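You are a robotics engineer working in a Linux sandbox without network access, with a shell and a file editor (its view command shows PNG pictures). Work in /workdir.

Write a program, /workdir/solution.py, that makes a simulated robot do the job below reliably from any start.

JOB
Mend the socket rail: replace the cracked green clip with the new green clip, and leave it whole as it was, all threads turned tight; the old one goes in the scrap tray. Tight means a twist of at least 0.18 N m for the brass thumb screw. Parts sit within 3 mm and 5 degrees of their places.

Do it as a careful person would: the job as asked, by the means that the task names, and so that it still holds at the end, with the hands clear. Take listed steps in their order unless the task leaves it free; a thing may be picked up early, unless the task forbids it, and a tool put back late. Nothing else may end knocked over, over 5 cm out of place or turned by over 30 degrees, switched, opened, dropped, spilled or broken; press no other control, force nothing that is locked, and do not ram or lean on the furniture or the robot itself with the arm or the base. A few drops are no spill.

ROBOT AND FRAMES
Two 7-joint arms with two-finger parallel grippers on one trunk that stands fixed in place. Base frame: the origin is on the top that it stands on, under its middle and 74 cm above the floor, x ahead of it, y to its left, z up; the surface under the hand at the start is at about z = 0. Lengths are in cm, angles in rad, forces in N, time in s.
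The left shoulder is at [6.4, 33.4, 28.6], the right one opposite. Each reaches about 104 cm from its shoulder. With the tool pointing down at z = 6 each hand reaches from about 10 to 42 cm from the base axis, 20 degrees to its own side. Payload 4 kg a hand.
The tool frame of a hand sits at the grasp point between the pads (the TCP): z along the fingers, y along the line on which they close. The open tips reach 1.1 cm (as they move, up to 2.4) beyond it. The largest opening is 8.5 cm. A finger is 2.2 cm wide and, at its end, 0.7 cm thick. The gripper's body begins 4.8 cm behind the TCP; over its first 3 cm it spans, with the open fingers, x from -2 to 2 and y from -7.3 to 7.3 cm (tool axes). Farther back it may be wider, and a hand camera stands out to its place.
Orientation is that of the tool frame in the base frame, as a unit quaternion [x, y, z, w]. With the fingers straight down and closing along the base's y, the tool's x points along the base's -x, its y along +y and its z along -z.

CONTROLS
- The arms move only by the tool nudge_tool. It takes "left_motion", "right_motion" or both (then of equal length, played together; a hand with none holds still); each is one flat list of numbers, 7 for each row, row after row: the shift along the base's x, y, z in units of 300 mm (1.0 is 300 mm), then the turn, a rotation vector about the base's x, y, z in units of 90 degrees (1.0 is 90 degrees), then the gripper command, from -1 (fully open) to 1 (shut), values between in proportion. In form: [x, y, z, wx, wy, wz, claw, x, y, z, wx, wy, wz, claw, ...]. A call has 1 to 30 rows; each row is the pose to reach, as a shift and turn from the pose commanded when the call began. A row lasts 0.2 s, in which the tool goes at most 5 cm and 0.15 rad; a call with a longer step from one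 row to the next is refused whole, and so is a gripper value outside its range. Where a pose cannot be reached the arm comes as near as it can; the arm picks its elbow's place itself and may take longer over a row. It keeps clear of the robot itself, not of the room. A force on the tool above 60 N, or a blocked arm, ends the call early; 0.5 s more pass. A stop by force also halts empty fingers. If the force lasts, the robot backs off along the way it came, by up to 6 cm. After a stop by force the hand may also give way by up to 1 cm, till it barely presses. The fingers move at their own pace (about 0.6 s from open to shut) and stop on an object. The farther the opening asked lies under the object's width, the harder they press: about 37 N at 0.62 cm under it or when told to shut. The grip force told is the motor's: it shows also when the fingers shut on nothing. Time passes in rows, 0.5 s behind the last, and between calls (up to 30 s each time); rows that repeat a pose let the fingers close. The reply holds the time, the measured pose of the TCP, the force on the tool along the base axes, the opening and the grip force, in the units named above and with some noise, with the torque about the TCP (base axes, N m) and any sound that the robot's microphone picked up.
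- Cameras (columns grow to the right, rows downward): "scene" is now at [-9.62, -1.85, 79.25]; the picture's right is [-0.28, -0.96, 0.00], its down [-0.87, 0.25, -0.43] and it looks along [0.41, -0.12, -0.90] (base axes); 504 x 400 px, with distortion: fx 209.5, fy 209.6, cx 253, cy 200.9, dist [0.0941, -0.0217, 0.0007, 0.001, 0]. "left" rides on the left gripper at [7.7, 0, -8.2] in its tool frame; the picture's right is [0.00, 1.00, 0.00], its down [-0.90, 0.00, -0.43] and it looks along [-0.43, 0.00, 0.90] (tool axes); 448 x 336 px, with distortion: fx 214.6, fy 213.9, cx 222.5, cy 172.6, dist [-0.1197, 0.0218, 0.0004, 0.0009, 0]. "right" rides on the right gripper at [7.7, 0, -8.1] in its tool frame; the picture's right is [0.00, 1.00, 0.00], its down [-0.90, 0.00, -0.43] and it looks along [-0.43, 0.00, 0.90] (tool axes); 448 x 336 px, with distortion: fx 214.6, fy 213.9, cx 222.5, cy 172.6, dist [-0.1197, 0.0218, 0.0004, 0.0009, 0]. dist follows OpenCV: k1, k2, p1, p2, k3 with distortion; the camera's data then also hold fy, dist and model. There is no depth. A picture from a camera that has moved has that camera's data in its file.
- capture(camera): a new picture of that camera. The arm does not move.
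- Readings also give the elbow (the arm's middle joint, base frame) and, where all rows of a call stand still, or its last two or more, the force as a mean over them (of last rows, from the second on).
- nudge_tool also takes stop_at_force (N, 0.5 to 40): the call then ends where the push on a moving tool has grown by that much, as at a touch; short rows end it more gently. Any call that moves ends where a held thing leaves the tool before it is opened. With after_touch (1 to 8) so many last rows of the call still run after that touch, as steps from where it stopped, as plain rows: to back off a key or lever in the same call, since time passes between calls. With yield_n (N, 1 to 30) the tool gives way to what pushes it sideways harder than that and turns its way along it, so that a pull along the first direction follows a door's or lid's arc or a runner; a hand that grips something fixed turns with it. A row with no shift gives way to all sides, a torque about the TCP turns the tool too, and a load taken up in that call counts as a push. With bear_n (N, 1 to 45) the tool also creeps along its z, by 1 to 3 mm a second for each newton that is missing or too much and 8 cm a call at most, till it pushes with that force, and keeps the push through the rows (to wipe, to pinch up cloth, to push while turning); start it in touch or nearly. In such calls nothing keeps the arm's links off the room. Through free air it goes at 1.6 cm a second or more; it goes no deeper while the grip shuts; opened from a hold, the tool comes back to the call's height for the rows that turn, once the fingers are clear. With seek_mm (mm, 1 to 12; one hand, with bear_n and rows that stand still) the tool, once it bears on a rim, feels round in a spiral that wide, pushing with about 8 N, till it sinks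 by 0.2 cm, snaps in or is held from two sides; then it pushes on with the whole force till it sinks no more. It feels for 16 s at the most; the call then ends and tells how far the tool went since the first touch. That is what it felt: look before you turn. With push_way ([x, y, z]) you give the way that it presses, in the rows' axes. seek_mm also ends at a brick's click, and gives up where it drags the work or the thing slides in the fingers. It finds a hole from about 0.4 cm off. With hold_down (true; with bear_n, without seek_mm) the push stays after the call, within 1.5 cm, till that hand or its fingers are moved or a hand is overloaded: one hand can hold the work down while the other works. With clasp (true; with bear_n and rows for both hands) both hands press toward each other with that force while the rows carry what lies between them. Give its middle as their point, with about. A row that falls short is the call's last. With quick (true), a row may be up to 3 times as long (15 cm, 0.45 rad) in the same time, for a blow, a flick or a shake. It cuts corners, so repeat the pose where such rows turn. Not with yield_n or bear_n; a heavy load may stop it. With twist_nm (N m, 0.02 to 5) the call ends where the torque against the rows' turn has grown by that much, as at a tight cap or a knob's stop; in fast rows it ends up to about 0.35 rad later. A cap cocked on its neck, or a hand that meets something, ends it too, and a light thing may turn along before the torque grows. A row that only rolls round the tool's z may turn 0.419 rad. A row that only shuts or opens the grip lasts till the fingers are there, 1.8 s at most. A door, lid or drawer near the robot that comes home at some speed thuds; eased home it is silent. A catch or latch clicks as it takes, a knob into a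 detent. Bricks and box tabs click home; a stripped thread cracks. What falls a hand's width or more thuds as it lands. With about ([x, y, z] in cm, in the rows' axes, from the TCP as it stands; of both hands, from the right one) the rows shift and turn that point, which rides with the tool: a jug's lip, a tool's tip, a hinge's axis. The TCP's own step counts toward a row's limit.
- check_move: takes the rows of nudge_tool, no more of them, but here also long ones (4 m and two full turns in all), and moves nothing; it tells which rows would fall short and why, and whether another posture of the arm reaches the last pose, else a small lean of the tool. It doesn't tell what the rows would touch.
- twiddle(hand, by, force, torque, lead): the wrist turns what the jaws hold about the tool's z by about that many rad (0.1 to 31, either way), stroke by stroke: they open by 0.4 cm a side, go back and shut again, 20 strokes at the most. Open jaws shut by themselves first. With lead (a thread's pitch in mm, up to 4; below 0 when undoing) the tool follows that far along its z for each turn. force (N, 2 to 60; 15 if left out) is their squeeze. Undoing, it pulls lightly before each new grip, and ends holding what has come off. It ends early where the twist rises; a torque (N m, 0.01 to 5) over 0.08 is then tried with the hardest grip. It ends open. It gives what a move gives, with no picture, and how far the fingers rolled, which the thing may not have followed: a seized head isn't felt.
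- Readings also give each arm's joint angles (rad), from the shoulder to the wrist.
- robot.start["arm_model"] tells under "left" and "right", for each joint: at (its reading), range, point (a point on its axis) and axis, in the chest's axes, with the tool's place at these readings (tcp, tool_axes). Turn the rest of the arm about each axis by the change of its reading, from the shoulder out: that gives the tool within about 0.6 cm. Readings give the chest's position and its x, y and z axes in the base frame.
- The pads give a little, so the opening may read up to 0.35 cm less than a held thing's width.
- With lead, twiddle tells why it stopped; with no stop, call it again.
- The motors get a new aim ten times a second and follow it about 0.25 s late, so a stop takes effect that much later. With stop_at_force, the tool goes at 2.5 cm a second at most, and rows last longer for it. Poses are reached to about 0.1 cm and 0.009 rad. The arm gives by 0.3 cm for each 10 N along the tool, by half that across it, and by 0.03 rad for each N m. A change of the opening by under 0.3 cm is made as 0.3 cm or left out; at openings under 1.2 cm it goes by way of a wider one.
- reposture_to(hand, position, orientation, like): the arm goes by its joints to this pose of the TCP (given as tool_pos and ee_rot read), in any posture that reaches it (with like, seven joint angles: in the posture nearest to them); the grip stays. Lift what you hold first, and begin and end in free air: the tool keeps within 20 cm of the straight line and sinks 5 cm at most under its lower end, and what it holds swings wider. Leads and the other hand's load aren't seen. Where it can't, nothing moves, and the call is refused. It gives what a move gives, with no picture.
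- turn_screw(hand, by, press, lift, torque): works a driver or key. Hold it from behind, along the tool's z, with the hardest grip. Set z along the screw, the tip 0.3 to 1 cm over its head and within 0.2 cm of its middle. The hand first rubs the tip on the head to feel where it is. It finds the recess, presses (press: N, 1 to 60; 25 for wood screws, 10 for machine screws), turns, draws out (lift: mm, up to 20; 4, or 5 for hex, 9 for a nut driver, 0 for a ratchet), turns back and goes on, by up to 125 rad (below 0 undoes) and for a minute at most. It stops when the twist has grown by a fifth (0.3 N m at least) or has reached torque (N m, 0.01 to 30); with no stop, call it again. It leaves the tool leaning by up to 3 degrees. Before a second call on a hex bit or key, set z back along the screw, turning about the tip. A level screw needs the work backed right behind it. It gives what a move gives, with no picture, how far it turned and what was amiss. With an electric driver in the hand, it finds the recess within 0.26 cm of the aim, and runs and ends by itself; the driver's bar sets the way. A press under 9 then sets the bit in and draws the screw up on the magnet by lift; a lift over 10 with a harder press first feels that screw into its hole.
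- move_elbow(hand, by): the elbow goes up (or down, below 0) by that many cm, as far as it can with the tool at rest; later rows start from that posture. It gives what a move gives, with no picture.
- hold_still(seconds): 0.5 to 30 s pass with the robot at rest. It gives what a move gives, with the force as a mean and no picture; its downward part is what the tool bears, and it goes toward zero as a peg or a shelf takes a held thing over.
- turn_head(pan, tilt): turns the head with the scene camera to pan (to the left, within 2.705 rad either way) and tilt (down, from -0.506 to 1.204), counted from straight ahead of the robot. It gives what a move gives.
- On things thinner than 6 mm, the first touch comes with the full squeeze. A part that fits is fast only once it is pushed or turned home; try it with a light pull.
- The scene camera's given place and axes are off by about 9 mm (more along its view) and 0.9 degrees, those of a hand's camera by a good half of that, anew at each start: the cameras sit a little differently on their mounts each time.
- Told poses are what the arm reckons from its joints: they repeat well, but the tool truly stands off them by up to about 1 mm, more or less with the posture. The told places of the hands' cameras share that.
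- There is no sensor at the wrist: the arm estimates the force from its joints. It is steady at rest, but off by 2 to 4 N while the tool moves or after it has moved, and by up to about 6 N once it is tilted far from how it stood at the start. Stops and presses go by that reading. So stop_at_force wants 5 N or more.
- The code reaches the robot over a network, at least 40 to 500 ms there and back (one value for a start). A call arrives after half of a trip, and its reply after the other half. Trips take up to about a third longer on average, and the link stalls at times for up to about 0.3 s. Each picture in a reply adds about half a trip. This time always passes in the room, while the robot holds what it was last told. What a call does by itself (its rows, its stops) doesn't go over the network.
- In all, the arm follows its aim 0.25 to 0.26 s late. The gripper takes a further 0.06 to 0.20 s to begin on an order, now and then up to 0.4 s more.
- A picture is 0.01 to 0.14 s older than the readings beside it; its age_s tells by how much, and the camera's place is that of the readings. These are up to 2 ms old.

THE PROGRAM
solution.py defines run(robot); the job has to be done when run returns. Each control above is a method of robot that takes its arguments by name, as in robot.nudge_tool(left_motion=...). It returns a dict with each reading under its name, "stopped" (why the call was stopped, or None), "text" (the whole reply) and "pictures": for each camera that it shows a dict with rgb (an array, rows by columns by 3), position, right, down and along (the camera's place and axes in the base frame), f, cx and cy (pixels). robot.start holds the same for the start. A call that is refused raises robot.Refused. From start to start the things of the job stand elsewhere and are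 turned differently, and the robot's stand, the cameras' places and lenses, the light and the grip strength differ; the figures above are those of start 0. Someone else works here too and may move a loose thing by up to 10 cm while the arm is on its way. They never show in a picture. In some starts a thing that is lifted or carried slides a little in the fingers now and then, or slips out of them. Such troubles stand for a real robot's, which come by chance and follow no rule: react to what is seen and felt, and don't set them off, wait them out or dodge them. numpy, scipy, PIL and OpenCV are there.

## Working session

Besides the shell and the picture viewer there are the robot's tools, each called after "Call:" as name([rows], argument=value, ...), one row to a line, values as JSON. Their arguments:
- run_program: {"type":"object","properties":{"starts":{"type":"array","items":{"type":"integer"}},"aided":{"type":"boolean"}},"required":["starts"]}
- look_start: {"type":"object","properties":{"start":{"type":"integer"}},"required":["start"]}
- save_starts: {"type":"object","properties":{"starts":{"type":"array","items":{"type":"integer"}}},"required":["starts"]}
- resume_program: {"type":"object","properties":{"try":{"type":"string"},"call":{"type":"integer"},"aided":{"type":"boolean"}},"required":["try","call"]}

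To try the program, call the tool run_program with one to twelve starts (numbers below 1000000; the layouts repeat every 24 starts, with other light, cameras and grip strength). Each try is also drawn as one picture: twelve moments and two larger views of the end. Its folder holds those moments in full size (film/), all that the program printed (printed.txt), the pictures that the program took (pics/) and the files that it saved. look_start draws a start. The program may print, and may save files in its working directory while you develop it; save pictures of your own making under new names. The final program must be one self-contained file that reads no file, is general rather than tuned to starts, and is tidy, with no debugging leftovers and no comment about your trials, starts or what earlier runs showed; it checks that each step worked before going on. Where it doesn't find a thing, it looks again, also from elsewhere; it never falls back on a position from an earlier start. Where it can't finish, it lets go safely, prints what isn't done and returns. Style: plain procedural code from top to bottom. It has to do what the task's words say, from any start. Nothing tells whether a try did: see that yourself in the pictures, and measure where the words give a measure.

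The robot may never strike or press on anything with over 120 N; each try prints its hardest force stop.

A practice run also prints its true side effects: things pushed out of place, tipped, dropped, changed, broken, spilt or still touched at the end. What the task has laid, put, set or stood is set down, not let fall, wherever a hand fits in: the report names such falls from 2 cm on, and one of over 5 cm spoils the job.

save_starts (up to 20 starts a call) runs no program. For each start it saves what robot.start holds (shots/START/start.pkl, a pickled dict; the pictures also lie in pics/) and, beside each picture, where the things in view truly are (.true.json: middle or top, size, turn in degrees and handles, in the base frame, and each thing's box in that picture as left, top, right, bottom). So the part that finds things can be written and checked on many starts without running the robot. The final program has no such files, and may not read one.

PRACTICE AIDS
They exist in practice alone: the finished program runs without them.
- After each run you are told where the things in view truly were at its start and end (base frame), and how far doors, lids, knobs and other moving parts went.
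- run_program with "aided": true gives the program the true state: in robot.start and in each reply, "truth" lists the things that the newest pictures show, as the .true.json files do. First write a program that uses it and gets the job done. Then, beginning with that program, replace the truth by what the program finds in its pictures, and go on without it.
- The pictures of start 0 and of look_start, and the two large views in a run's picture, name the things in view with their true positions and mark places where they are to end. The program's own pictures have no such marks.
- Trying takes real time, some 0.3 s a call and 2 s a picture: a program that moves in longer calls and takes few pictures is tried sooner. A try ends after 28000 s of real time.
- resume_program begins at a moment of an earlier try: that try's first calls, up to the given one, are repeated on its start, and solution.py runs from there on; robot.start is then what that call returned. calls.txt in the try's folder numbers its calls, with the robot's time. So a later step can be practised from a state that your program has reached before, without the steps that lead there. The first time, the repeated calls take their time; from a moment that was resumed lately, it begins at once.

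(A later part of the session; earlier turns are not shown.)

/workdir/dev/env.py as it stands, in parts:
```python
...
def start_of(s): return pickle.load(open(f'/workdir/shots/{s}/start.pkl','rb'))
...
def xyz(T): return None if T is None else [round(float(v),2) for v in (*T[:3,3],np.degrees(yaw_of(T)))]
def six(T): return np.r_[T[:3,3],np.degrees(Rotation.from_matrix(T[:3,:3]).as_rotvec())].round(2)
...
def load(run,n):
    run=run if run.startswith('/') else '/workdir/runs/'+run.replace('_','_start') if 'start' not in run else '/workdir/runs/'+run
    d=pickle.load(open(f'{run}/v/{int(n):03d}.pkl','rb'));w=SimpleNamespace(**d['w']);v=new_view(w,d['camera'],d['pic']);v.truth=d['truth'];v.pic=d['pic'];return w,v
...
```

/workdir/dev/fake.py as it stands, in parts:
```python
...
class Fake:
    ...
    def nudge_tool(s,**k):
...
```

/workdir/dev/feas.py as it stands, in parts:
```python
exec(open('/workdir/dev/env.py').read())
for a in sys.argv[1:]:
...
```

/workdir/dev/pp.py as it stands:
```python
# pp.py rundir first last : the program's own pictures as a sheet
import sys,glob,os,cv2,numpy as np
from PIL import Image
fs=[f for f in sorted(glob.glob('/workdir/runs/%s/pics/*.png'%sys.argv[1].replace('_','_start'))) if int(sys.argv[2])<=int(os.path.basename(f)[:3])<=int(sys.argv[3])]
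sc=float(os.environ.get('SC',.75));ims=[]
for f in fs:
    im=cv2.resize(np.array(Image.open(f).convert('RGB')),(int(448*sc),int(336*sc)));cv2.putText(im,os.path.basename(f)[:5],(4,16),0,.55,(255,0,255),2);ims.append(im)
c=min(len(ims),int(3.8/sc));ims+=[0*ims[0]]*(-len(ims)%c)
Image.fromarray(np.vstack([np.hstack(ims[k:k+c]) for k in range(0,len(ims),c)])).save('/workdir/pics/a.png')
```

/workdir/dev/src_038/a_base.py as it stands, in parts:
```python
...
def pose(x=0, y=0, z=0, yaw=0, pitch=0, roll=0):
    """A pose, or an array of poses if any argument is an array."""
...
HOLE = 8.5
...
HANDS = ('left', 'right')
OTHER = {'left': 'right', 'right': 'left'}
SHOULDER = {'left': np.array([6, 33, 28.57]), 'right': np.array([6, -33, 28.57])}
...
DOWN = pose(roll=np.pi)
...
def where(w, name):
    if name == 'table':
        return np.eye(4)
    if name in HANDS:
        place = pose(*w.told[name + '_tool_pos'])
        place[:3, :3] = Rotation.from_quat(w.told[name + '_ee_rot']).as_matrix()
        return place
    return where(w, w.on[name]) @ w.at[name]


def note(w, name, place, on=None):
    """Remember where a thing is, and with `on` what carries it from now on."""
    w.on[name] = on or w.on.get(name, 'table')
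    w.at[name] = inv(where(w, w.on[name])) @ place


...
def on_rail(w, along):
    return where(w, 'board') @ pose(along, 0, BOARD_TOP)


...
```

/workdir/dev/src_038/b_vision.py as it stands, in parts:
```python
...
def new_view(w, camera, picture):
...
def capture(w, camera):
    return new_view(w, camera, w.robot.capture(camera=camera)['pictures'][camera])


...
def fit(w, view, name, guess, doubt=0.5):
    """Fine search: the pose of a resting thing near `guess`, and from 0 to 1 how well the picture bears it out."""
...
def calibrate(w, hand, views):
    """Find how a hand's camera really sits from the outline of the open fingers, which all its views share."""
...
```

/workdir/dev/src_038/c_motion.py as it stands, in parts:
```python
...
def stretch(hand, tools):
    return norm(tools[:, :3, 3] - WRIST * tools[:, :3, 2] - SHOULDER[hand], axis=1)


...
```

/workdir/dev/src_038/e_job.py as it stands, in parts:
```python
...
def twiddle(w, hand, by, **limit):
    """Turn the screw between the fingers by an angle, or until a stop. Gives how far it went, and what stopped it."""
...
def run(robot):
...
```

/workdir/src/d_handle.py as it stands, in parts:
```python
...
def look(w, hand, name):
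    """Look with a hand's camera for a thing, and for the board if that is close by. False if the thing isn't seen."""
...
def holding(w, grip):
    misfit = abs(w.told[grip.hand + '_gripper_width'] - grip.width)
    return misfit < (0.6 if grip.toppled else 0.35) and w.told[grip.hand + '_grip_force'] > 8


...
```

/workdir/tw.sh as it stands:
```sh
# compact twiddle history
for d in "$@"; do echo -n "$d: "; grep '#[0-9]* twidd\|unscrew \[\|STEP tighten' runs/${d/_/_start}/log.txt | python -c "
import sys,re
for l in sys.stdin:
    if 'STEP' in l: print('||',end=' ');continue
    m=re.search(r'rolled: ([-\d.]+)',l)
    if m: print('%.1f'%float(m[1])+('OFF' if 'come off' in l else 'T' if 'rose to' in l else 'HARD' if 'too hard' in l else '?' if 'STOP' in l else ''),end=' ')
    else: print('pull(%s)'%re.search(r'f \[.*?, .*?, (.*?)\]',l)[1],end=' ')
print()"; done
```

View /workdir/pics/a.png

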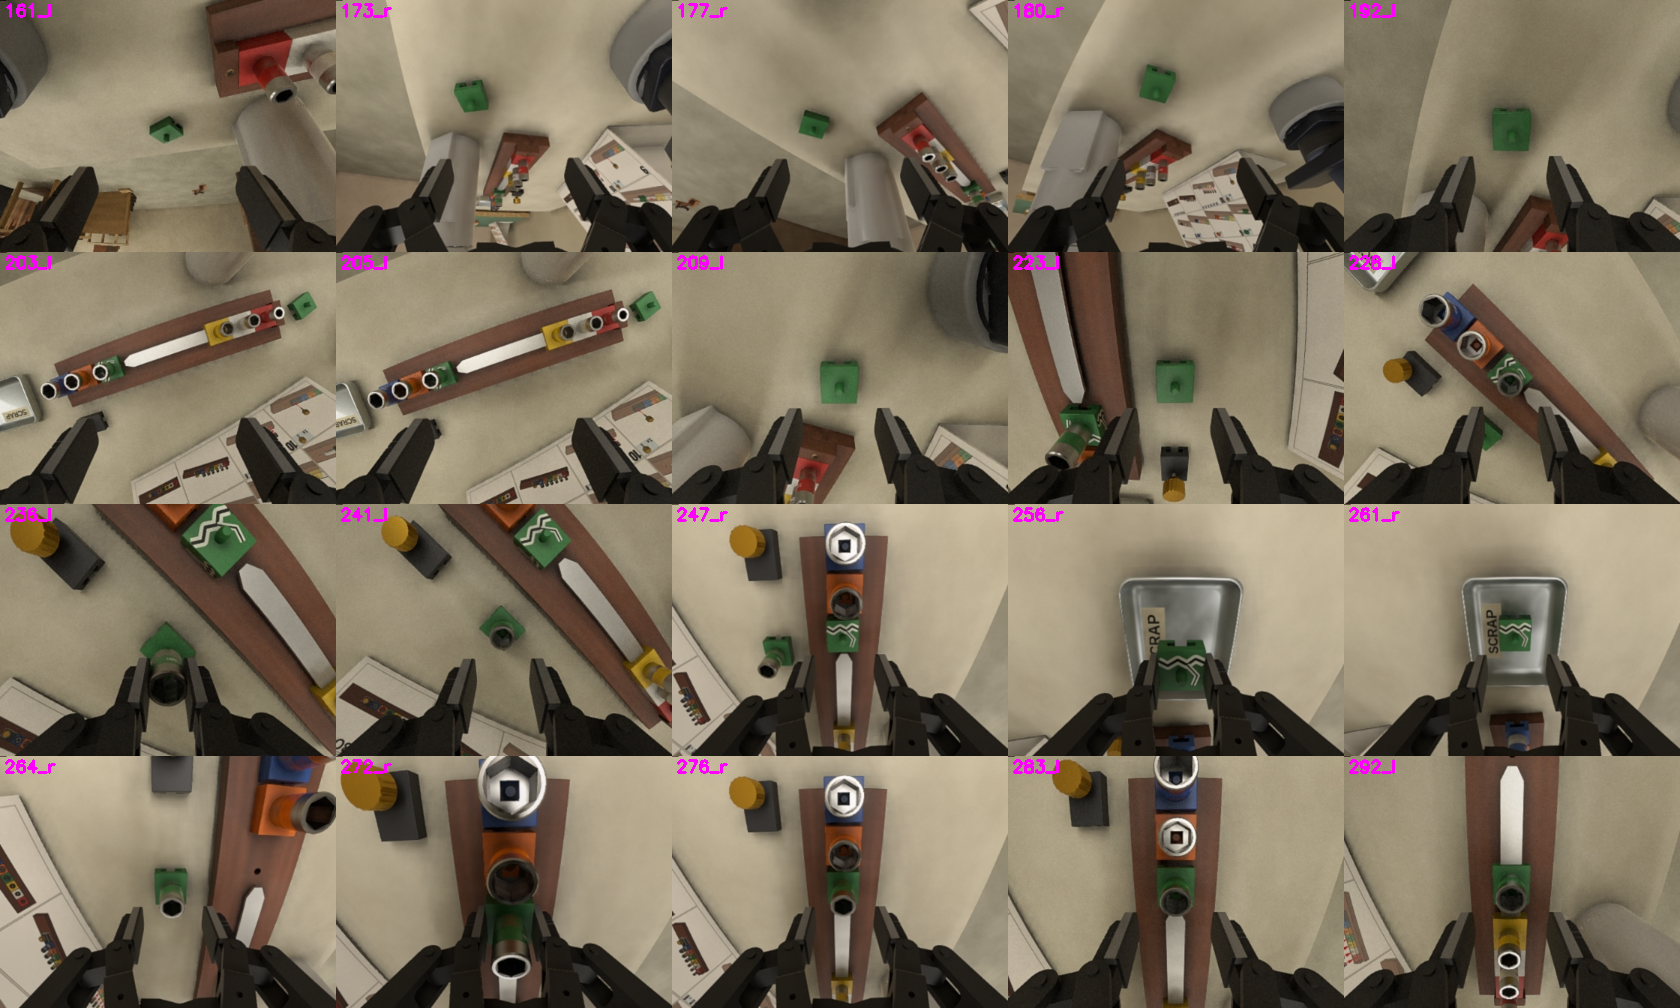

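```bash
cd /workdir; cat > dev/own.py <<'EOF'
# helpers to replay the clean program's own pictures
exec(open('/workdir/dev/env.py').read())
def picture(run,n,cam='*'):
    f=glob.glob('/workdir/runs/%s/pics/%03d_%s.png'%(run.replace('_','_start'),n,cam))[0];p=json.load(open(f[:-3]+'json'));p['rgb']=np.array(Image.open(f).convert('RGB'));return f.split('_')[-1][:-4],p
MOUNT=pose(7.7,0,-8.15);MOUNT[:3,:3]=Rotation.from_matrix(np.c_[[0,1,0],[-.9011,0,-.4337],[-.4337,0,.9011]]).as_matrix()
def own(w,run,n,cam='*'):
    cam,p=picture(run,n,cam);v=new_view(w,cam,p)
    if cam in HANDS:
        T=v.eye@inv(w.trim[cam])@inv(MOUNT);w.told[cam+'_tool_pos']=T[:3,3];w.told[cam+'_ee_rot']=Rotation.from_matrix(T[:3,:3]).as_quat();w.told[cam+'_gripper_width']=4.7
        o=OTHER[cam];w.told[o+'_tool_pos']=SHOULDER[o]+(-25,0,20);w.told[o+'_elbow']=SHOULDER[o]+(0,0,40)
    return v
EOF
cat > /tmp/t.py <<'EOF'
exec(open('/workdir/dev/own.py').read())
w,_=load('040_500',51);good=dict(w.trim);w.trim={k:np.eye(4) for k in good}
for h,n in (('left',12),('right',24)):
    vs=[own(w,'039_500',0,h),own(w,'039_500',n)];print(h,calibrate(w,h,vs),six(w.trim[h]),six(good[h]))
note(w,'green socket',where(w,'new')@pose(z=1.6),'new');note(w,'cracked',where(w,'tray'),'tray');note(w,'new',on_rail(w,9.7),'board')
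B0=where(w,'board')
for n,name,at in ((276,'new',9.7),(283,'new',None),(292,'new',-4.67),(294,'new',None),(301,'new',-4.67),(303,'orange',None),(312,'orange',-.86),(318,'blue',None),(327,'blue',2.95),(329,'stop',None),(341,'stop',12.6),(342,'screw',None),(345,'screw',None),(378,'screw',None),(408,'screw',None)):
    if at: note(w,name,on_rail(w,at),'board')
    v=own(w,'039_500',n);capture=lambda w,h:v
    s0=fit(w,v,'board',where(w,'board'))[1];ok=look(w,v.camera,name)
    hs=[fit(w,v,'hole',where(w,'hole')@pose(x)) for x in np.arange(-3,3,.5)];H,s=max(hs,key=lambda a:a[1])
    print(n,name,ok,'board %.2f'%s0,xyz(inv(B0)@where(w,'board')),'thing',xyz(inv(where(w,'board'))@where(w,name)),'hole pin %.2f'%fit(w,v,'hole',where(w,'hole'))[1],'best hole %.2f'%s,((inv(B0)@H)[:2,3]-(8.5,0)).round(2))
EOF
python /tmp/t.py
```

```text
left True [-0.05  0.09  2.26  0.38  0.41  0.19] [-0.04  0.08  2.34  0.18  0.42  0.23]
right True [-0.43  0.04 -0.19 -0.03  0.01  0.5 ] [-0.41  0.04 -0.24 -0.22  0.03  0.44]
276 new True board 1.00 [0.05, 0.01, 0.0, 0.03] thing [9.79, 0.0, 2.2, 0.11] hole pin 0.00 best hole 0.00 [-2.95  0.01]
283 new True board 1.00 [0.16, 0.03, 0.0, 0.07] thing [9.41, -0.02, 2.2, -0.09] hole pin 0.00 best hole 0.00 [-2.84  0.04]
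292 new True board 0.96 [-1.02, 0.05, 0.0, -0.63] thing [-3.6, -0.04, 2.2, -0.0] hole pin 0.60 best hole 0.60 [-0.99 -0.04]
294 new True board 1.00 [-0.98, 0.06, 0.0, -0.64] thing [-3.22, -0.03, 2.2, -0.0] hole pin 0.00 best hole 0.00 [-3.98 -0.  ]
301 new True board 1.00 [-1.03, 0.05, 0.0, -0.64] thing [-4.63, 0.05, 2.2, -0.0] hole pin 0.00 best hole 0.00 [-4.03 -0.01]
303 orange True board 1.00 [-1.01, 0.04, 0.0, -0.63] thing [14.15, 0.07, 2.2, -0.83] hole pin 1.00 best hole 1.00 [-1.01 -0.05]
312 orange True board 1.00 [-0.98, 0.06, 0.0, -0.64] thing [-0.93, 0.01, 2.2, -0.0] hole pin 1.00 best hole 1.00 [-0.98 -0.04]
318 blue True board 1.00 [-1.2, 0.06, 0.0, -0.69] thing [18.49, 0.04, 2.2, 0.1] hole pin 0.05 best hole 0.49 [-1.84 -0.05]
327 blue True board 0.99 [-1.06, 0.01, 0.0, -0.67] thing [2.91, -0.06, 2.2, -0.0] hole pin 1.00 best hole 1.00 [-1.06 -0.09]
329 stop True board 0.98 [-1.17, 0.08, 0.0, -0.63] thing [19.11, 8.86, 0.0, 0.03] hole pin 0.00 best hole 0.00 [-4.17  0.01]
341 stop True board 1.00 [-1.08, 0.04, 0.0, -0.65] thing [12.55, -0.1, 2.2, -0.43] hole pin 1.00 best hole 1.00 [-1.08 -0.06]
342 screw True board 1.00 [-1.07, 0.04, 0.0, -0.66] thing [13.77, -0.12, 2.2, -2.46] hole pin 1.00 best hole 1.00 [-1.07 -0.05]
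345 screw True board 0.97 [-1.04, 0.02, 0.0, -0.64] thing [13.76, -0.12, 2.2, -6.26] hole pin 1.00 best hole 1.00 [-1.04 -0.07]
378 screw True board 0.99 [-1.07, 0.12, 0.0, -0.77] thing [13.39, -0.02, 2.2, 0.25] hole pin 1.00 best hole 1.00 [-1.08  0.  ]
408 screw True board 0.98 [-0.99, 0.19, 0.0, -0.44] thing [13.47, -0.24, 2.2, 1.51] hole pin 1.00 best hole 1.00 [-0.99  0.13]
```

```bash
cd /workdir; sed -n '346,392p' runs/039_start500/calls.txt | awk '{printf "%s:%s:%s ", $1,$2,substr($4,1,4)}'; echo; for s in 501 502 503 504 505 506 507 508 509 510 511; do awk -v s=$s 'BEGIN{printf s": "} $4=="twiddle"{printf "%.0f ", $2-p} {p=$2} END{print ""}' runs/039_start$s/calls.txt; done
cat > solution.py <<'EOF'
import numpy as np
def show(robot, tag, r):
    extra = [x for x in r['text'].split('\n') if not x.startswith(('left', 'right_', 't:', 'chest', 'head', 'truth', 'right joints'))]
    t = robot.capture(camera='right').get('truth') or []
    t = t.get('things', t) if isinstance(t, dict) else t
    print(tag, r['t'], r['right_tool_pos'], 'f', r['right_ft_force'], 'w', r['right_gripper_width'], 'q', r['right_joint angles'], r['right_ee_rot'], str(extra)[:420] if tag != 'start' else '')
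    print('    ', [(x['name'][-5:], x['centre'], x['tilt'], x['yaw']) for x in t if x['name'] in ('brass thumb screw', 'end stop', 'socket rail board')])
def run(robot):
    show(robot, 'start', robot.start)
    show(robot, 'tw2', robot.twiddle(hand='right', by=2, lead=1.0, force=25))
    for k in range(3):
        show(robot, 'tw12', robot.twiddle(hand='right', by=12, lead=1.0, force=25, torque=0.32))
EOF
```

```text
346:918.8:nudg 347:926.5:twid 348:931.3:nudg 349:934.0:nudg 350:981.5:twid 351:985.1:twid 352:988.9:twid 353:990.9:nudg 354:992.5:nudg 355:1002.5:twid 356:1003.8:nudg 357:1034.5:twid 358:1036.3:nudg 359:1038.3:nudg 360:1041.7:nudg 361:1043.5:nudg 362:1045.3:nudg 363:1047.0:nudg 364:1051.8:nudg 365:1053.5:nudg 366:1053.6:capt 367:1054.7:nudg 368:1057.9:nudg 369:1059.7:nudg 370:1060.7:nudg 371:1064.1:nudg 372:1066.3:nudg 373:1069.1:nudg 374:1076.8:twid 375:1081.6:nudg 376:1085.4:nudg 377:1087.5:move 378:1153.1:twid 379:1154.0:nudg 380:1154.9:move 381:1156.1:twid 382:1157.0:twid 383:1157.9:twid 384:1159.3:nudg 385:1163.5:nudg 386:1165.1:nudg 387:1167.3:nudg 388:1169.1:nudg 389:1173.9:nudg 390:1175.3:nudg 
501: 10 59 59 28 8 49 49 19 12 
502: 10 59 59 28 8 49 49 19 12 
503: 10 59 59 45 16 50 50 19 12 
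504: 10 60 60 48 8 50 49 19 13 
505: 10 60 59 28 15 49 49 20 12 
506: 10 60 59 28 8 50 49 19 13 
507: 11 60 62 45 8 49 49 29 12 
508: 10 60 60 48 8 50 49 19 13 
509: 10 59 59 28 8 49 50 19 12 
510: 10 60 59 28 8 50 49 19 12 
511: 11 59 59 28 8 50 49 20 12 
```

Call:
resume_program(try="039_start500", call=317, aided=true)

```text
start 500: the program ran to its end; ended at 896 s after 9 calls; force stops 0; side effects: sr screw is still touched; picture: runs/041_start500/film.png
truly, at the start (base frame, cm): socket rail board middle [23.4, -31.9, 1.9], turned -41.0 degrees; red clip middle [11.3, -21.3, 3.6], turned -41.0 degrees; red-banded socket middle [11.3, -21.3, 5.6], turned -41.0 degrees; white clip middle [14.1, -23.8, 3.6], turned -41.0 degrees; white-banded socket middle [14.1, -23.8, 5.6], turned -41.0 degrees; yellow clip middle [17.0, -26.3, 3.6], turned -41.0 degrees; yellow-banded socket middle [17.0, -26.3, 5.6], turned -41.0 degrees; green clip middle [-5.1, -23.0, 1.4], turned -24.0 degrees; green-banded socket middle [19.9, -28.8, 5.6], turned -41.0 degrees; orange clip middle [22.7, -31.3, 3.6], turned -41.0 degrees; orange-banded socket middle [22.7, -31.3, 5.6], turned -41.0 degrees; blue clip middle [25.6, -33.8, 3.6], turned -41.0 degrees; blue-banded socket middle [25.6, -33.8, 5.6], turned -41.0 degrees; end stop middle [28.9, -36.8, 3.0], turned -41.0 degrees; brass thumb screw middle [29.8, -37.5, 3.8], turned -41.0 degrees; cracked green clip middle [19.9, -28.8, 3.6], turned -41.0 degrees
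truly, at the end (base frame, cm): socket rail board middle [22.5, -31.2, 1.9], turned -42.0 degrees; red clip middle [10.6, -20.4, 3.6], turned -42.0 degrees; red-banded socket middle [10.7, -20.3, 5.6], turned -42.0 degrees; white clip middle [13.4, -22.9, 3.6], turned -42.0 degrees; white-banded socket middle [13.5, -22.9, 5.6], turned -42.0 degrees; yellow clip middle [16.3, -25.5, 3.6], turned -42.0 degrees; yellow-banded socket middle [16.3, -25.4, 5.6], turned -42.0 degrees; green clip middle [19.1, -28.0, 3.6], turned -42.0 degrees; green-banded socket middle [19.2, -28.0, 5.6], turned -41.0 degrees; orange clip middle [21.9, -30.6, 3.6], turned -42.0 degrees; orange-banded socket middle [21.9, -30.6, 5.6], turned -42.0 degrees; blue clip middle [24.7, -33.2, 3.6], turned -42.0 degrees; blue-banded socket middle [24.6, -33.2, 5.6], turned -42.0 degrees; end stop middle [28.0, -36.2, 3.0], turned -43.0 degrees; brass thumb screw middle [28.8, -36.9, 4.2], turned 49.0 degrees; cracked green clip middle [48.6, -55.1, 1.8], turned -45.0 degrees
start 755.4 [28.74, -36.91, 6.91] f [-0.5, -2.2, 5.7] w 2.56 q [0.246, 0.377, 0.534, 2.525, -0.583, 0.344, -1.025] [-0.607, 0.795, 0.0, -0.001] 
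     [('board', [22.4, -31.2, 1.9], 0, -42.0), (' stop', [28.0, -36.2, 3.0], 0, -44.0), ('screw', [28.7, -36.9, 4.3], 0, 64.0)]
tw2 784.5 [28.78, -36.86, 6.84] f [1.6, 1.2, -0.6] w 3.84 q [0.101, 0.36, 0.347, 2.524, -0.421, 0.302, -2.166] [-0.172, 0.985, 0.0, 0.001] ['fingers rolled: 2.007', 'strokes: 4']
     [('board', [22.4, -31.2, 1.9], 0, -42.0), (' stop', [28.0, -36.2, 3.0], 0, -44.0), ('screw', [28.7, -36.9, 4.2], 0, -51.0)]
tw12 838.3 [28.83, -36.85, 6.78] f [-0.2, 1.5, -1.9] w 2.6 q [0.489, 0.454, 0.873, 2.534, -0.871, 0.454, -3.077] [0.516, 0.856, 0.0, 0.0] ['fingers rolled: 4.538', 'strokes: 7', 'stopped: the arm has no room for the strokes']
     [('board', [22.5, -31.2, 1.9], 0, -42.0), (' stop', [28.0, -36.2, 3.0], 0, -43.0), ('screw', [28.8, -36.9, 4.2], 0, 49.0)]
tw12 867.4 [28.83, -36.85, 6.79] f [0.0, 1.7, -1.8] w 2.6 q [0.489, 0.452, 0.874, 2.534, -0.869, 0.456, -3.077] [0.516, 0.856, 0.0, 0.0] ['fingers rolled: 0.035', 'strokes: 5', 'stopped: the arm has no room for the strokes']
     [('board', [22.5, -31.2, 1.9], 0, -42.0), (' stop', [28.0, -36.2, 3.0], 0, -43.0), ('screw', [28.8, -36.9, 4.2], 0, 49.0)]
tw12 896.2 [28.83, -36.85, 6.81] f [0.0, 1.6, -1.7] w 2.6 q [0.489, 0.452, 0.874, 2.534, -0.867, 0.456, -3.079] [0.516, 0.857, 0.0, 0.0] ['fingers rolled: 0.035', 'strokes: 5', 'stopped: the arm has no room for the strokes']
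     [('board', [22.5, -31.2, 1.9], 0, -42.0), (' stop', [28.0, -36.2, 3.0], 0, -43.0), ('screw', [28.8, -36.9, 4.2], 0, 49.0)]
```

```bash
cd /workdir; cp dev/solution_039.py solution.py
```

```text
(no output)
```

```bash
cd /workdir; cat > /tmp/t.py <<'EOF'
exec(open('/workdir/dev/env.py').read())
L=pickle.load(open('/workdir/dev/layouts.pkl','rb'));m=start_of(0)['arm_model']['right']
print([j['range'] for j in (m['joints'] if isinstance(m,dict) and 'joints' in m else m)] if not isinstance(m,dict) or 'joints' in m else m.keys())
for k in range(24):
    l=L[k];T=(pose(*l['c'],0,l['yaw'])@pose(HOLE,0,6.3)@DOWN)[None];print(k,[round(float(stretch(h,T)[0]),1) for h in HANDS],end='; ')
EOF
python /tmp/t.py; echo; grep -l 'no room' runs/0[1-4]*/log.txt; grep -l 'left the tool' runs/0[1-4]*/log.txt | tr '\n' ' '; SC=.5 python dev/pp.py 039_510 90 340
```

```text
dict_keys(['at', 'range', 'point', 'axis', 'slides', 'tcp', 'tool_axes'])
0 [61.5, 19.9]; 1 [73.5, 33.7]; 2 [75.1, 33.5]; 3 [37.1, 66.7]; 4 [61.5, 21.3]; 5 [26.1, 54.0]; 6 [72.0, 29.1]; 7 [71.1, 38.6]; 8 [25.6, 69.2]; 9 [34.0, 69.1]; 10 [73.3, 33.4]; 11 [65.8, 28.6]; 12 [72.6, 25.4]; 13 [28.5, 61.6]; 14 [27.9, 49.0]; 15 [34.3, 41.3]; 16 [31.8, 68.7]; 17 [68.7, 31.4]; 18 [23.7, 53.4]; 19 [75.5, 25.1]; 20 [74.9, 25.7]; 21 [70.1, 27.3]; 22 [71.1, 32.8]; 23 [71.6, 32.2]; 
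runs/024_start115/log.txt
runs/024_start114/log.txt runs/030_start368/log.txt runs/030_start373/log.txt runs/031_start368/log.txt runs/033_start368/log.txt runs/034_start368/log.txt runs/035_start368/log.txt runs/040_start500/log.txt 
```

View /workdir/pics/a.png

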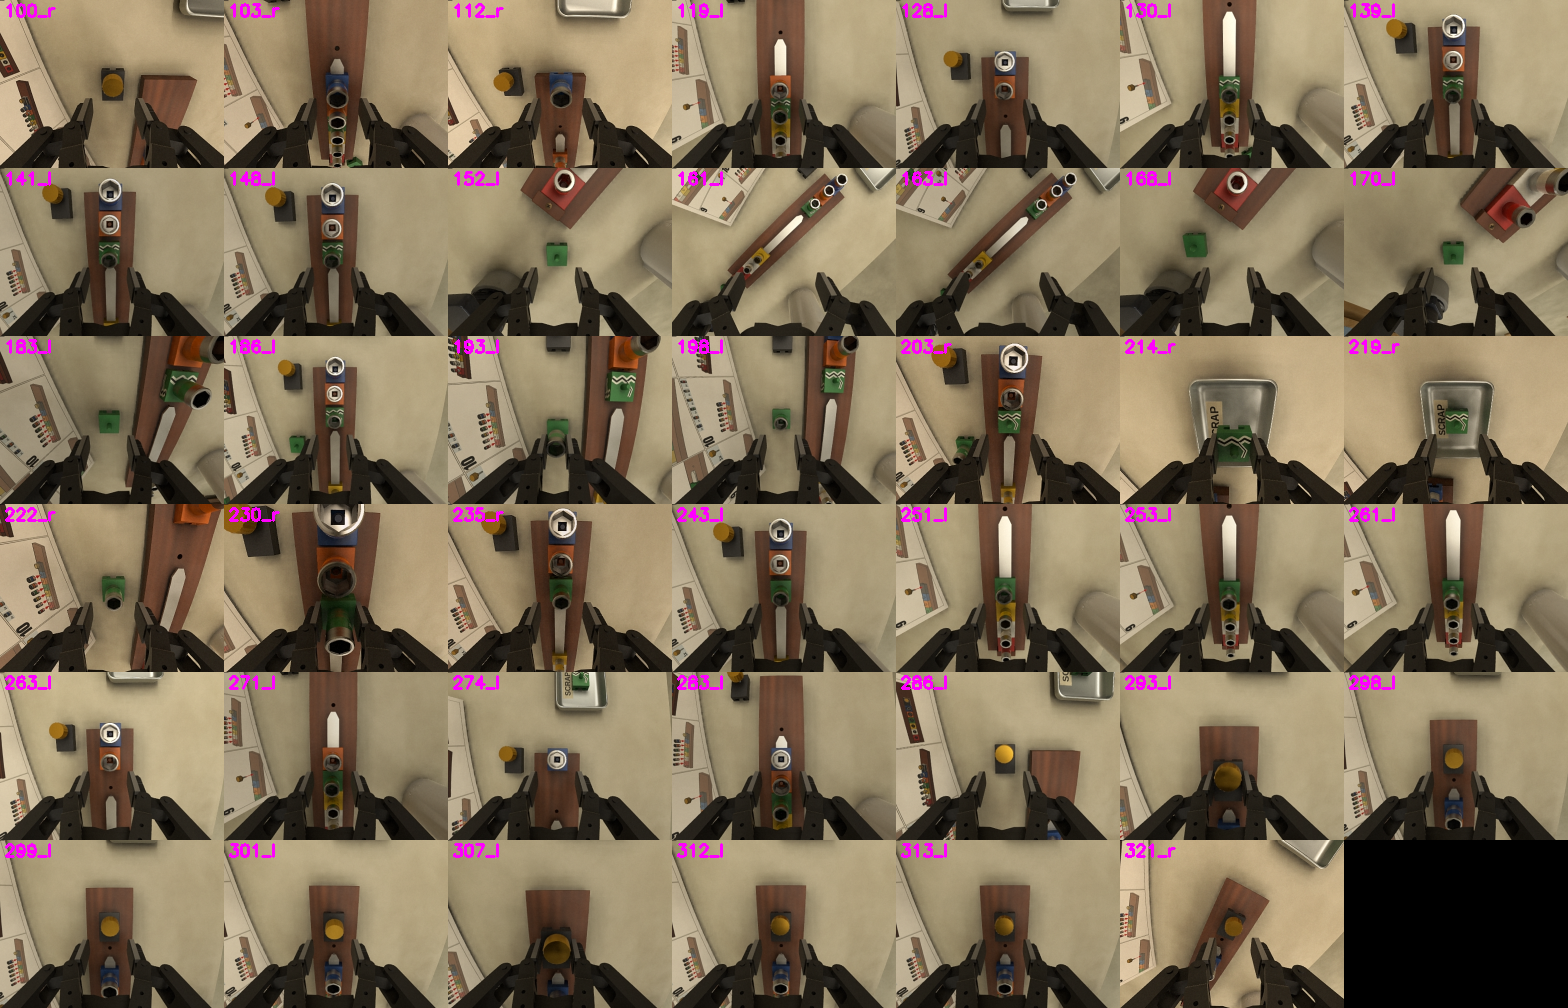

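```bash
cd /workdir; grep -B1 -A3 'no room' runs/024_start115/log.txt | cut -c1-260; bash tw.sh 024_115; ls runs/039_start500/film; python -c "
from PIL import Image
im=Image.open('/workdir/runs/039_start500/film.png');print(im.size);w,h=im.size;im.crop((0,int(h*.52),w,h)).save('/workdir/pics/a.png')"
```

```text
 805.2    #282 twidd r screw_in/twiddle [28.93, -38.3, 6.87] f [1.5, -1.0, 0.1] w 3.85 0.1 sw120 q7 -3.06  !! ['fingers rolled: 5.358', 'strokes: 7']
 832.0    #283 twidd r screw_in/twiddle [28.7, -38.24, 6.9] f [1.4, -0.9, 0.2] w 2.59 43.2 sw123 q7 -0.89 STOP the arm has no room for the strokes !! ['fingers rolled: 1.047', 'strokes: 5', 'stopped: the arm has no room for the strokes']
 832.9    #284 twidd r unscrew/twiddle [28.7, -38.24, 6.9] f [1.5, -0.9, 0.1] w 2.59 43.0 sw123 q7 -0.89 STOP the wrist has no room to roll !! ['fingers rolled: 0.0', 'strokes: 0', 'stopped: the wrist has no room to roll']
 833.7    #285 twidd r unscrew/twiddle [28.7, -38.24, 6.9] f [1.4, -0.8, 0.1] w 2.59 42.3 sw123 q7 -0.89 STOP the wrist has no room to roll !! ['fingers rolled: 0.0', 'strokes: 0', 'stopped: the wrist has no room to roll']
 835.1    #286 nudge r unscrew/set_jaws [28.7, -38.24, 6.9] f [1.4, -0.9, 0.1] w 2.59 42.9 sw122 q7 -0.89  
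 835.1   inhand v78
 837.1    #288 nudge r tighten_screw/unscrew [28.74, -38.24, 7.24] f [0.0, 0.1, -8.3] w 2.59 42.9 sw120 q7 -0.92  
--
 838.6 off [0.193, 0.003]
 839.5    #290 twidd r unscrew/twiddle [28.63, -38.13, 7.04] f [3.1, -1.9, -7.1] w 2.59 42.7 sw121 q7 -0.89 STOP the wrist has no room to roll !! ['fingers rolled: 0.0', 'strokes: 0', 'stopped: the wrist has no room to roll']
 840.4    #291 twidd r unscrew/twiddle [28.63, -38.13, 7.04] f [3.2, -1.9, -7.1] w 2.59 42.7 sw121 q7 -0.89 STOP the wrist has no room to roll !! ['fingers rolled: 0.0', 'strokes: 0', 'stopped: the wrist has no room to roll']
 842.1    #292 nudge r unscrew/set_jaws [28.62, -38.16, 6.88] f [2.0, -1.9, -5.7] w 2.59 42.6 sw121 q7 -0.90  
 842.1 off [0.163, 0.0]
 842.1   inhand v79
024_115: -2.0 -14.7 -12.6 -3.2T pull(-1.2) || 10.8 5.4 1.0? 0.0? 0.0? pull(-8.3) pull(-6.8) 0.0? 0.0? pull(-8.2) pull(-5.4) -2.0 -8.0 pull(-9.5) pull(-5.9) -2.0 -6.6OFF 16.8 12.6 1.2T 0.0T 
00_0s.png
01_24s.png
02_47s.png
03_74s.png
04_221s.png
05_301s.png
06_395s.png
07_491s.png
08_606s.png
09_746s.png
10_934s.png
11_1175s.png
(1280, 1000)
```

View /workdir/pics/a.png

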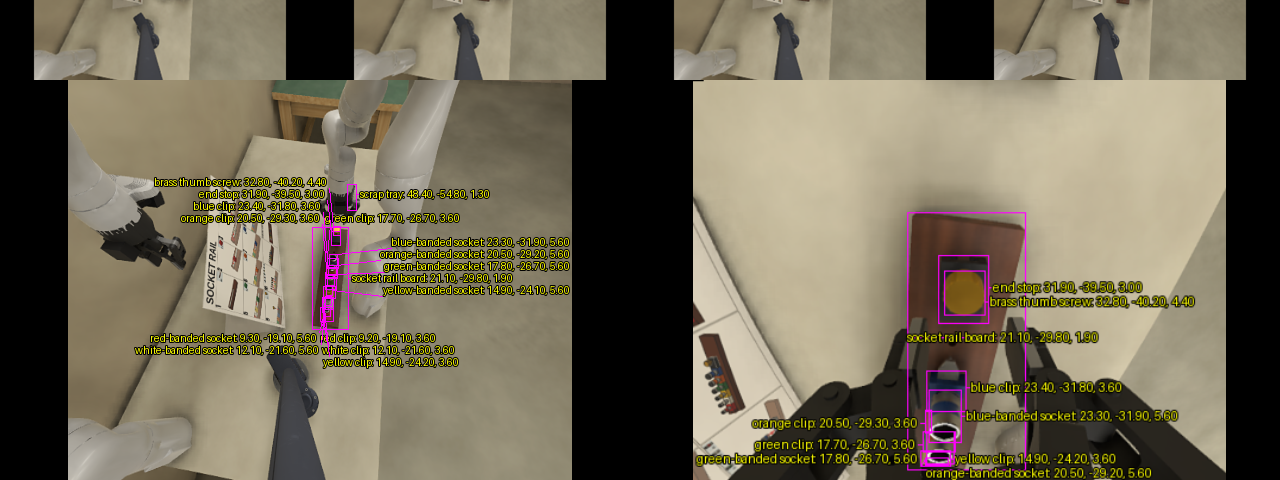

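```bash
cd /workdir; cat > /tmp/probe.py <<'EOF'
import numpy as np
def show(robot, tag, r, h='right', names=('brass thumb screw', 'end stop', 'socket rail board')):
    extra = [x for x in r['text'].split('\n') if not x.startswith(('left', 'right_', 't:', 'chest', 'head', 'truth', 'right joints'))]
    t = robot.capture(camera=h).get('truth') or []
    t = t.get('things', t) if isinstance(t, dict) else t
    print(tag, r[h+'_tool_pos'], 'f', r[h+'_ft_force'], 'w', r[h+'_gripper_width'], 'q4', r[h+'_joint angles'][3], str(extra)[:130] if tag != 'start' and extra else '', [(x['name'][-5:], x['centre'], x['tilt'], x['yaw']) for x in t if x['name'] in names])
def move(robot, h, d, claw, n):
    return robot.nudge_tool(**{h+'_motion': np.ravel([[*(np.array(d)*min(k+1,n)/n/30), 0, 0, 0, claw] for k in range(n+1)]).tolist()})
EOF
cat /tmp/probe.py > solution.py; cat >> solution.py <<'EOF'
def run(robot):
    show(robot, 'tw2', robot.twiddle(hand='right', by=2, lead=1.0, force=25))
    show(robot, 'shut', move(robot, 'right', (0, 0, 0), 0.6, 3))
    for k in range(2): show(robot, 'drag', move(robot, 'right', (.42, -.36, 0), 0.6, 4))
    for k in range(4):
        show(robot, 'tw12', robot.twiddle(hand='right', by=12, lead=1.0, force=25, torque=0.32))
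EOF
```

```text
(no output)
```

Call:
resume_program(try="039_start500", call=317, aided=true)

```text
start 500: the program ran to its end; ended at 949 s after 16 calls; force stops 0; side effects: none; picture: runs/042_start500/film.png
truly, at the start (base frame, cm): socket rail board middle [23.4, -31.9, 1.9], turned -41.0 degrees; red clip middle [11.3, -21.3, 3.6], turned -41.0 degrees; red-banded socket middle [11.3, -21.3, 5.6], turned -41.0 degrees; white clip middle [14.1, -23.8, 3.6], turned -41.0 degrees; white-banded socket middle [14.1, -23.8, 5.6], turned -41.0 degrees; yellow clip middle [17.0, -26.3, 3.6], turned -41.0 degrees; yellow-banded socket middle [17.0, -26.3, 5.6], turned -41.0 degrees; green clip middle [-5.1, -23.0, 1.4], turned -24.0 degrees; green-banded socket middle [19.9, -28.8, 5.6], turned -41.0 degrees; orange clip middle [22.7, -31.3, 3.6], turned -41.0 degrees; orange-banded socket middle [22.7, -31.3, 5.6], turned -41.0 degrees; blue clip middle [25.6, -33.8, 3.6], turned -41.0 degrees; blue-banded socket middle [25.6, -33.8, 5.6], turned -41.0 degrees; end stop middle [28.9, -36.8, 3.0], turned -41.0 degrees; brass thumb screw middle [29.8, -37.5, 3.8], turned -41.0 degrees; cracked green clip middle [19.9, -28.8, 3.6], turned -41.0 degrees
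truly, at the end (base frame, cm): socket rail board middle [23.0, -31.7, 1.9], turned -42.0 degrees; red clip middle [11.1, -20.8, 3.6], turned -42.0 degrees; red-banded socket middle [11.2, -20.8, 5.6], turned -43.0 degrees; white clip middle [13.9, -23.4, 3.6], turned -42.0 degrees; white-banded socket middle [14.0, -23.3, 5.6], turned -43.0 degrees; yellow clip middle [16.8, -25.9, 3.6], turned -42.0 degrees; yellow-banded socket middle [16.8, -25.9, 5.6], turned -42.0 degrees; green clip middle [19.6, -28.5, 3.6], turned -42.0 degrees; green-banded socket middle [19.6, -28.5, 5.6], turned -41.0 degrees; orange clip middle [22.4, -31.1, 3.6], turned -42.0 degrees; orange-banded socket middle [22.4, -31.1, 5.6], turned -43.0 degrees; blue clip middle [25.2, -33.7, 3.6], turned -42.0 degrees; blue-banded socket middle [25.1, -33.7, 5.6], turned -42.0 degrees; end stop middle [28.5, -36.7, 3.0], turned -43.0 degrees; brass thumb screw middle [29.3, -37.4, 3.8], turned 106.0 degrees; scrap tray middle [48.4, -54.8, 1.3], turned -45.0 degrees
tw2 [28.77, -36.86, 6.92] f [0.1, 3.3, -0.1] w 3.84 q4 2.524 ['fingers rolled: 2.007', 'strokes: 4'] [('board', [22.4, -31.2, 1.9], 0, -42.0), (' stop', [28.0, -36.2, 3.0], 0, -44.0), ('screw', [28.7, -36.9, 4.2], 0, -51.0)]
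shut [28.77, -36.86, 6.92] f [0.1, 3.5, 0.1] w 2.6 q4 2.524  [('board', [22.4, -31.2, 1.9], 0, -42.0), (' stop', [28.0, -36.2, 3.0], 0, -44.0), ('screw', [28.7, -36.9, 4.2], 0, -51.0)]
drag [28.9, -37.05, 6.92] f [-3.7, 8.6, 1.2] w 2.56 q4 2.515  [('board', [22.6, -31.4, 1.9], 0, -42.0), (' stop', [28.1, -36.4, 3.0], 0, -44.0), ('screw', [28.8, -37.1, 4.2], 0, -51.0)]
drag [29.2, -37.33, 6.92] f [-4.8, 8.9, 1.9] w 2.56 q4 2.501  [('board', [22.9, -31.6, 1.9], 0, -42.0), (' stop', [28.3, -36.7, 3.0], 0, -44.0), ('screw', [29.1, -37.4, 4.2], 0, -51.0)]
tw12 [29.36, -37.33, 6.78] f [1.4, 2.8, -1.4] w 3.84 q4 2.496 ['fingers rolled: 12.008', 'strokes: 6'] [('board', [23.0, -31.7, 1.9], 0, -42.0), (' stop', [28.5, -36.7, 3.0], 0, -44.0), ('screw', [29.3, -37.4, 4.1], 0, -20.0)]
tw12 [29.32, -37.41, 6.61] f [1.8, 2.5, -0.8] w 3.84 q4 2.498 ['fingers rolled: 12.008', 'strokes: 6'] [('board', [23.0, -31.7, 1.9], 0, -42.0), (' stop', [28.5, -36.7, 3.0], 0, -43.0), ('screw', [29.3, -37.4, 3.9], 0, 9.0)]
tw12 [29.3, -37.4, 6.57] f [0.8, 1.9, -0.6] w 3.84 q4 2.503 ['fingers rolled: 4.189', 'strokes: 4', 'stopped: the twist at the wrist rose to the torque asked for'] [('board', [23.0, -31.7, 1.9], 0, -42.0), (' stop', [28.5, -36.7, 3.0], 0, -43.0), ('screw', [29.3, -37.4, 3.8], 0, 109.0)]
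tw12 [29.31, -37.39, 6.56] f [1.3, 1.8, -0.2] w 3.84 q4 2.505 ['fingers rolled: 0.017', 'strokes: 2', 'stopped: the twist at the wrist rose to the torque asked for'] [('board', [23.0, -31.7, 1.9], 0, -42.0), (' stop', [28.5, -36.7, 3.0], 0, -43.0), ('screw', [29.3, -37.4, 3.8], 0, 106.0)]
```

```bash
cd /workdir; cat /tmp/probe.py > solution.py; cat >> solution.py <<'EOF'
def run(robot):
    N = ('green clip', 'socket rail board')
    show(robot, 'start', robot.start, 'left', N)
    for k in range(6): show(robot, 'go', move(robot, 'left', np.array((-.751, .660, 0))*(1 if k<4 else 4), 0.41, 2 if k<4 else 8), 'left', N)
EOF
```

```text
(no output)
```

Call:
resume_program(try="039_start500", call=254, aided=true)

```text
start 500: the program ran to its end; ended at 648 s after 13 calls; force stops 0; side effects: sr clip green is still touched; picture: runs/043_start500/film.png
truly, at the start (base frame, cm): socket rail board middle [23.4, -31.9, 1.9], turned -41.0 degrees; red clip middle [11.3, -21.3, 3.6], turned -41.0 degrees; red-banded socket middle [11.3, -21.3, 5.6], turned -41.0 degrees; white clip middle [14.1, -23.8, 3.6], turned -41.0 degrees; white-banded socket middle [14.1, -23.8, 5.6], turned -41.0 degrees; yellow clip middle [17.0, -26.3, 3.6], turned -41.0 degrees; yellow-banded socket middle [17.0, -26.3, 5.6], turned -41.0 degrees; green clip middle [-5.1, -23.0, 1.4], turned -24.0 degrees; green-banded socket middle [19.9, -28.8, 5.6], turned -41.0 degrees; orange clip middle [22.7, -31.3, 3.6], turned -41.0 degrees; orange-banded socket middle [22.7, -31.3, 5.6], turned -41.0 degrees; blue clip middle [25.6, -33.8, 3.6], turned -41.0 degrees; blue-banded socket middle [25.6, -33.8, 5.6], turned -41.0 degrees; end stop middle [28.9, -36.8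, 3.0], turned -41.0 degrees; brass thumb screw middle [29.8, -37.5, 3.8], turned -41.0 degrees; cracked green clip middle [19.9, -28.8, 3.6], turned -41.0 degrees
truly, at the end (base frame, cm): socket rail board middle [23.3, -31.9, 1.9], turned -41.0 degrees; red clip middle [11.2, -21.3, 3.6], turned -41.0 degrees; red-banded socket middle [11.2, -21.3, 5.6], turned -41.0 degrees; white clip middle [14.1, -23.8, 3.6], turned -42.0 degrees; white-banded socket middle [14.1, -23.8, 5.6], turned -42.0 degrees; yellow clip middle [16.9, -26.3, 3.6], turned -42.0 degrees; yellow-banded socket middle [17.0, -26.3, 5.6], turned -42.0 degrees; green clip middle [21.7, -30.5, 3.6], turned -41.0 degrees; green-banded socket middle [21.7, -30.5, 5.6], turned -41.0 degrees; orange clip middle [33.9, -41.4, 3.6], turned -42.0 degrees; blue clip middle [37.0, -44.1, 3.6], turned -41.0 degrees; blue-banded socket middle [37.1, -44.1, 5.6], turned -41.0 degrees; end stop middle [42.6, -37.4, 0.8], turned -42.0 degrees; brass thumb screw middle [43.4, -38.2, 2.2], turned 124.0 degrees; cracked green clip middle [48.6, -55.1, 1.8], turned -45.0 degrees; scrap tray top [48.4, -54.8, 0.4], turned -45.0 degrees
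start [30.3, -38.17, 4.73] f [1.8, 0.8, 3.0] w 3.4 q4 0.469  [('board', [23.3, -32.0, 1.9], 0, -41.0), (' clip', [30.7, -38.4, 3.6], 0, -41.0)]
go [29.51, -37.47, 4.8] f [3.2, 1.6, 1.9] w 3.4 q4 0.565  [('board', [23.3, -32.0, 1.9], 0, -41.0), (' clip', [29.9, -37.7, 3.7], 0, -41.0)]
go [28.78, -36.82, 4.71] f [3.4, -0.6, 1.1] w 3.4 q4 0.644  [('board', [23.3, -32.0, 1.9], 0, -41.0), (' clip', [29.1, -37.1, 3.6], 0, -41.0)]
go [28.05, -36.21, 4.79] f [2.5, 1.0, 1.1] w 3.4 q4 0.71  [('board', [23.3, -32.0, 1.9], 0, -41.0), (' clip', [28.4, -36.5, 3.7], 0, -41.0)]
go [27.27, -35.46, 4.77] f [2.1, -0.1, -1.6] w 3.4 q4 0.78  [('board', [23.3, -32.0, 1.9], 0, -41.0), (' clip', [27.6, -35.7, 3.7], 0, -41.0)]
go [24.26, -32.86, 4.79] f [3.7, -1.0, -0.1] w 3.4 q4 0.993  [('board', [23.3, -31.9, 1.9], 0, -41.0), (' clip', [24.6, -33.1, 3.7], 0, -41.0)]
go [21.3, -30.21, 4.74] f [2.2, 0.0, 0.9] w 3.4 q4 1.169  [('board', [23.3, -31.9, 1.9], 0, -41.0), (' clip', [21.7, -30.4, 3.6], 0, -41.0)]
```

```bash
cd /workdir; cp dev/solution_039.py solution.py
```

```text
(no output)
```

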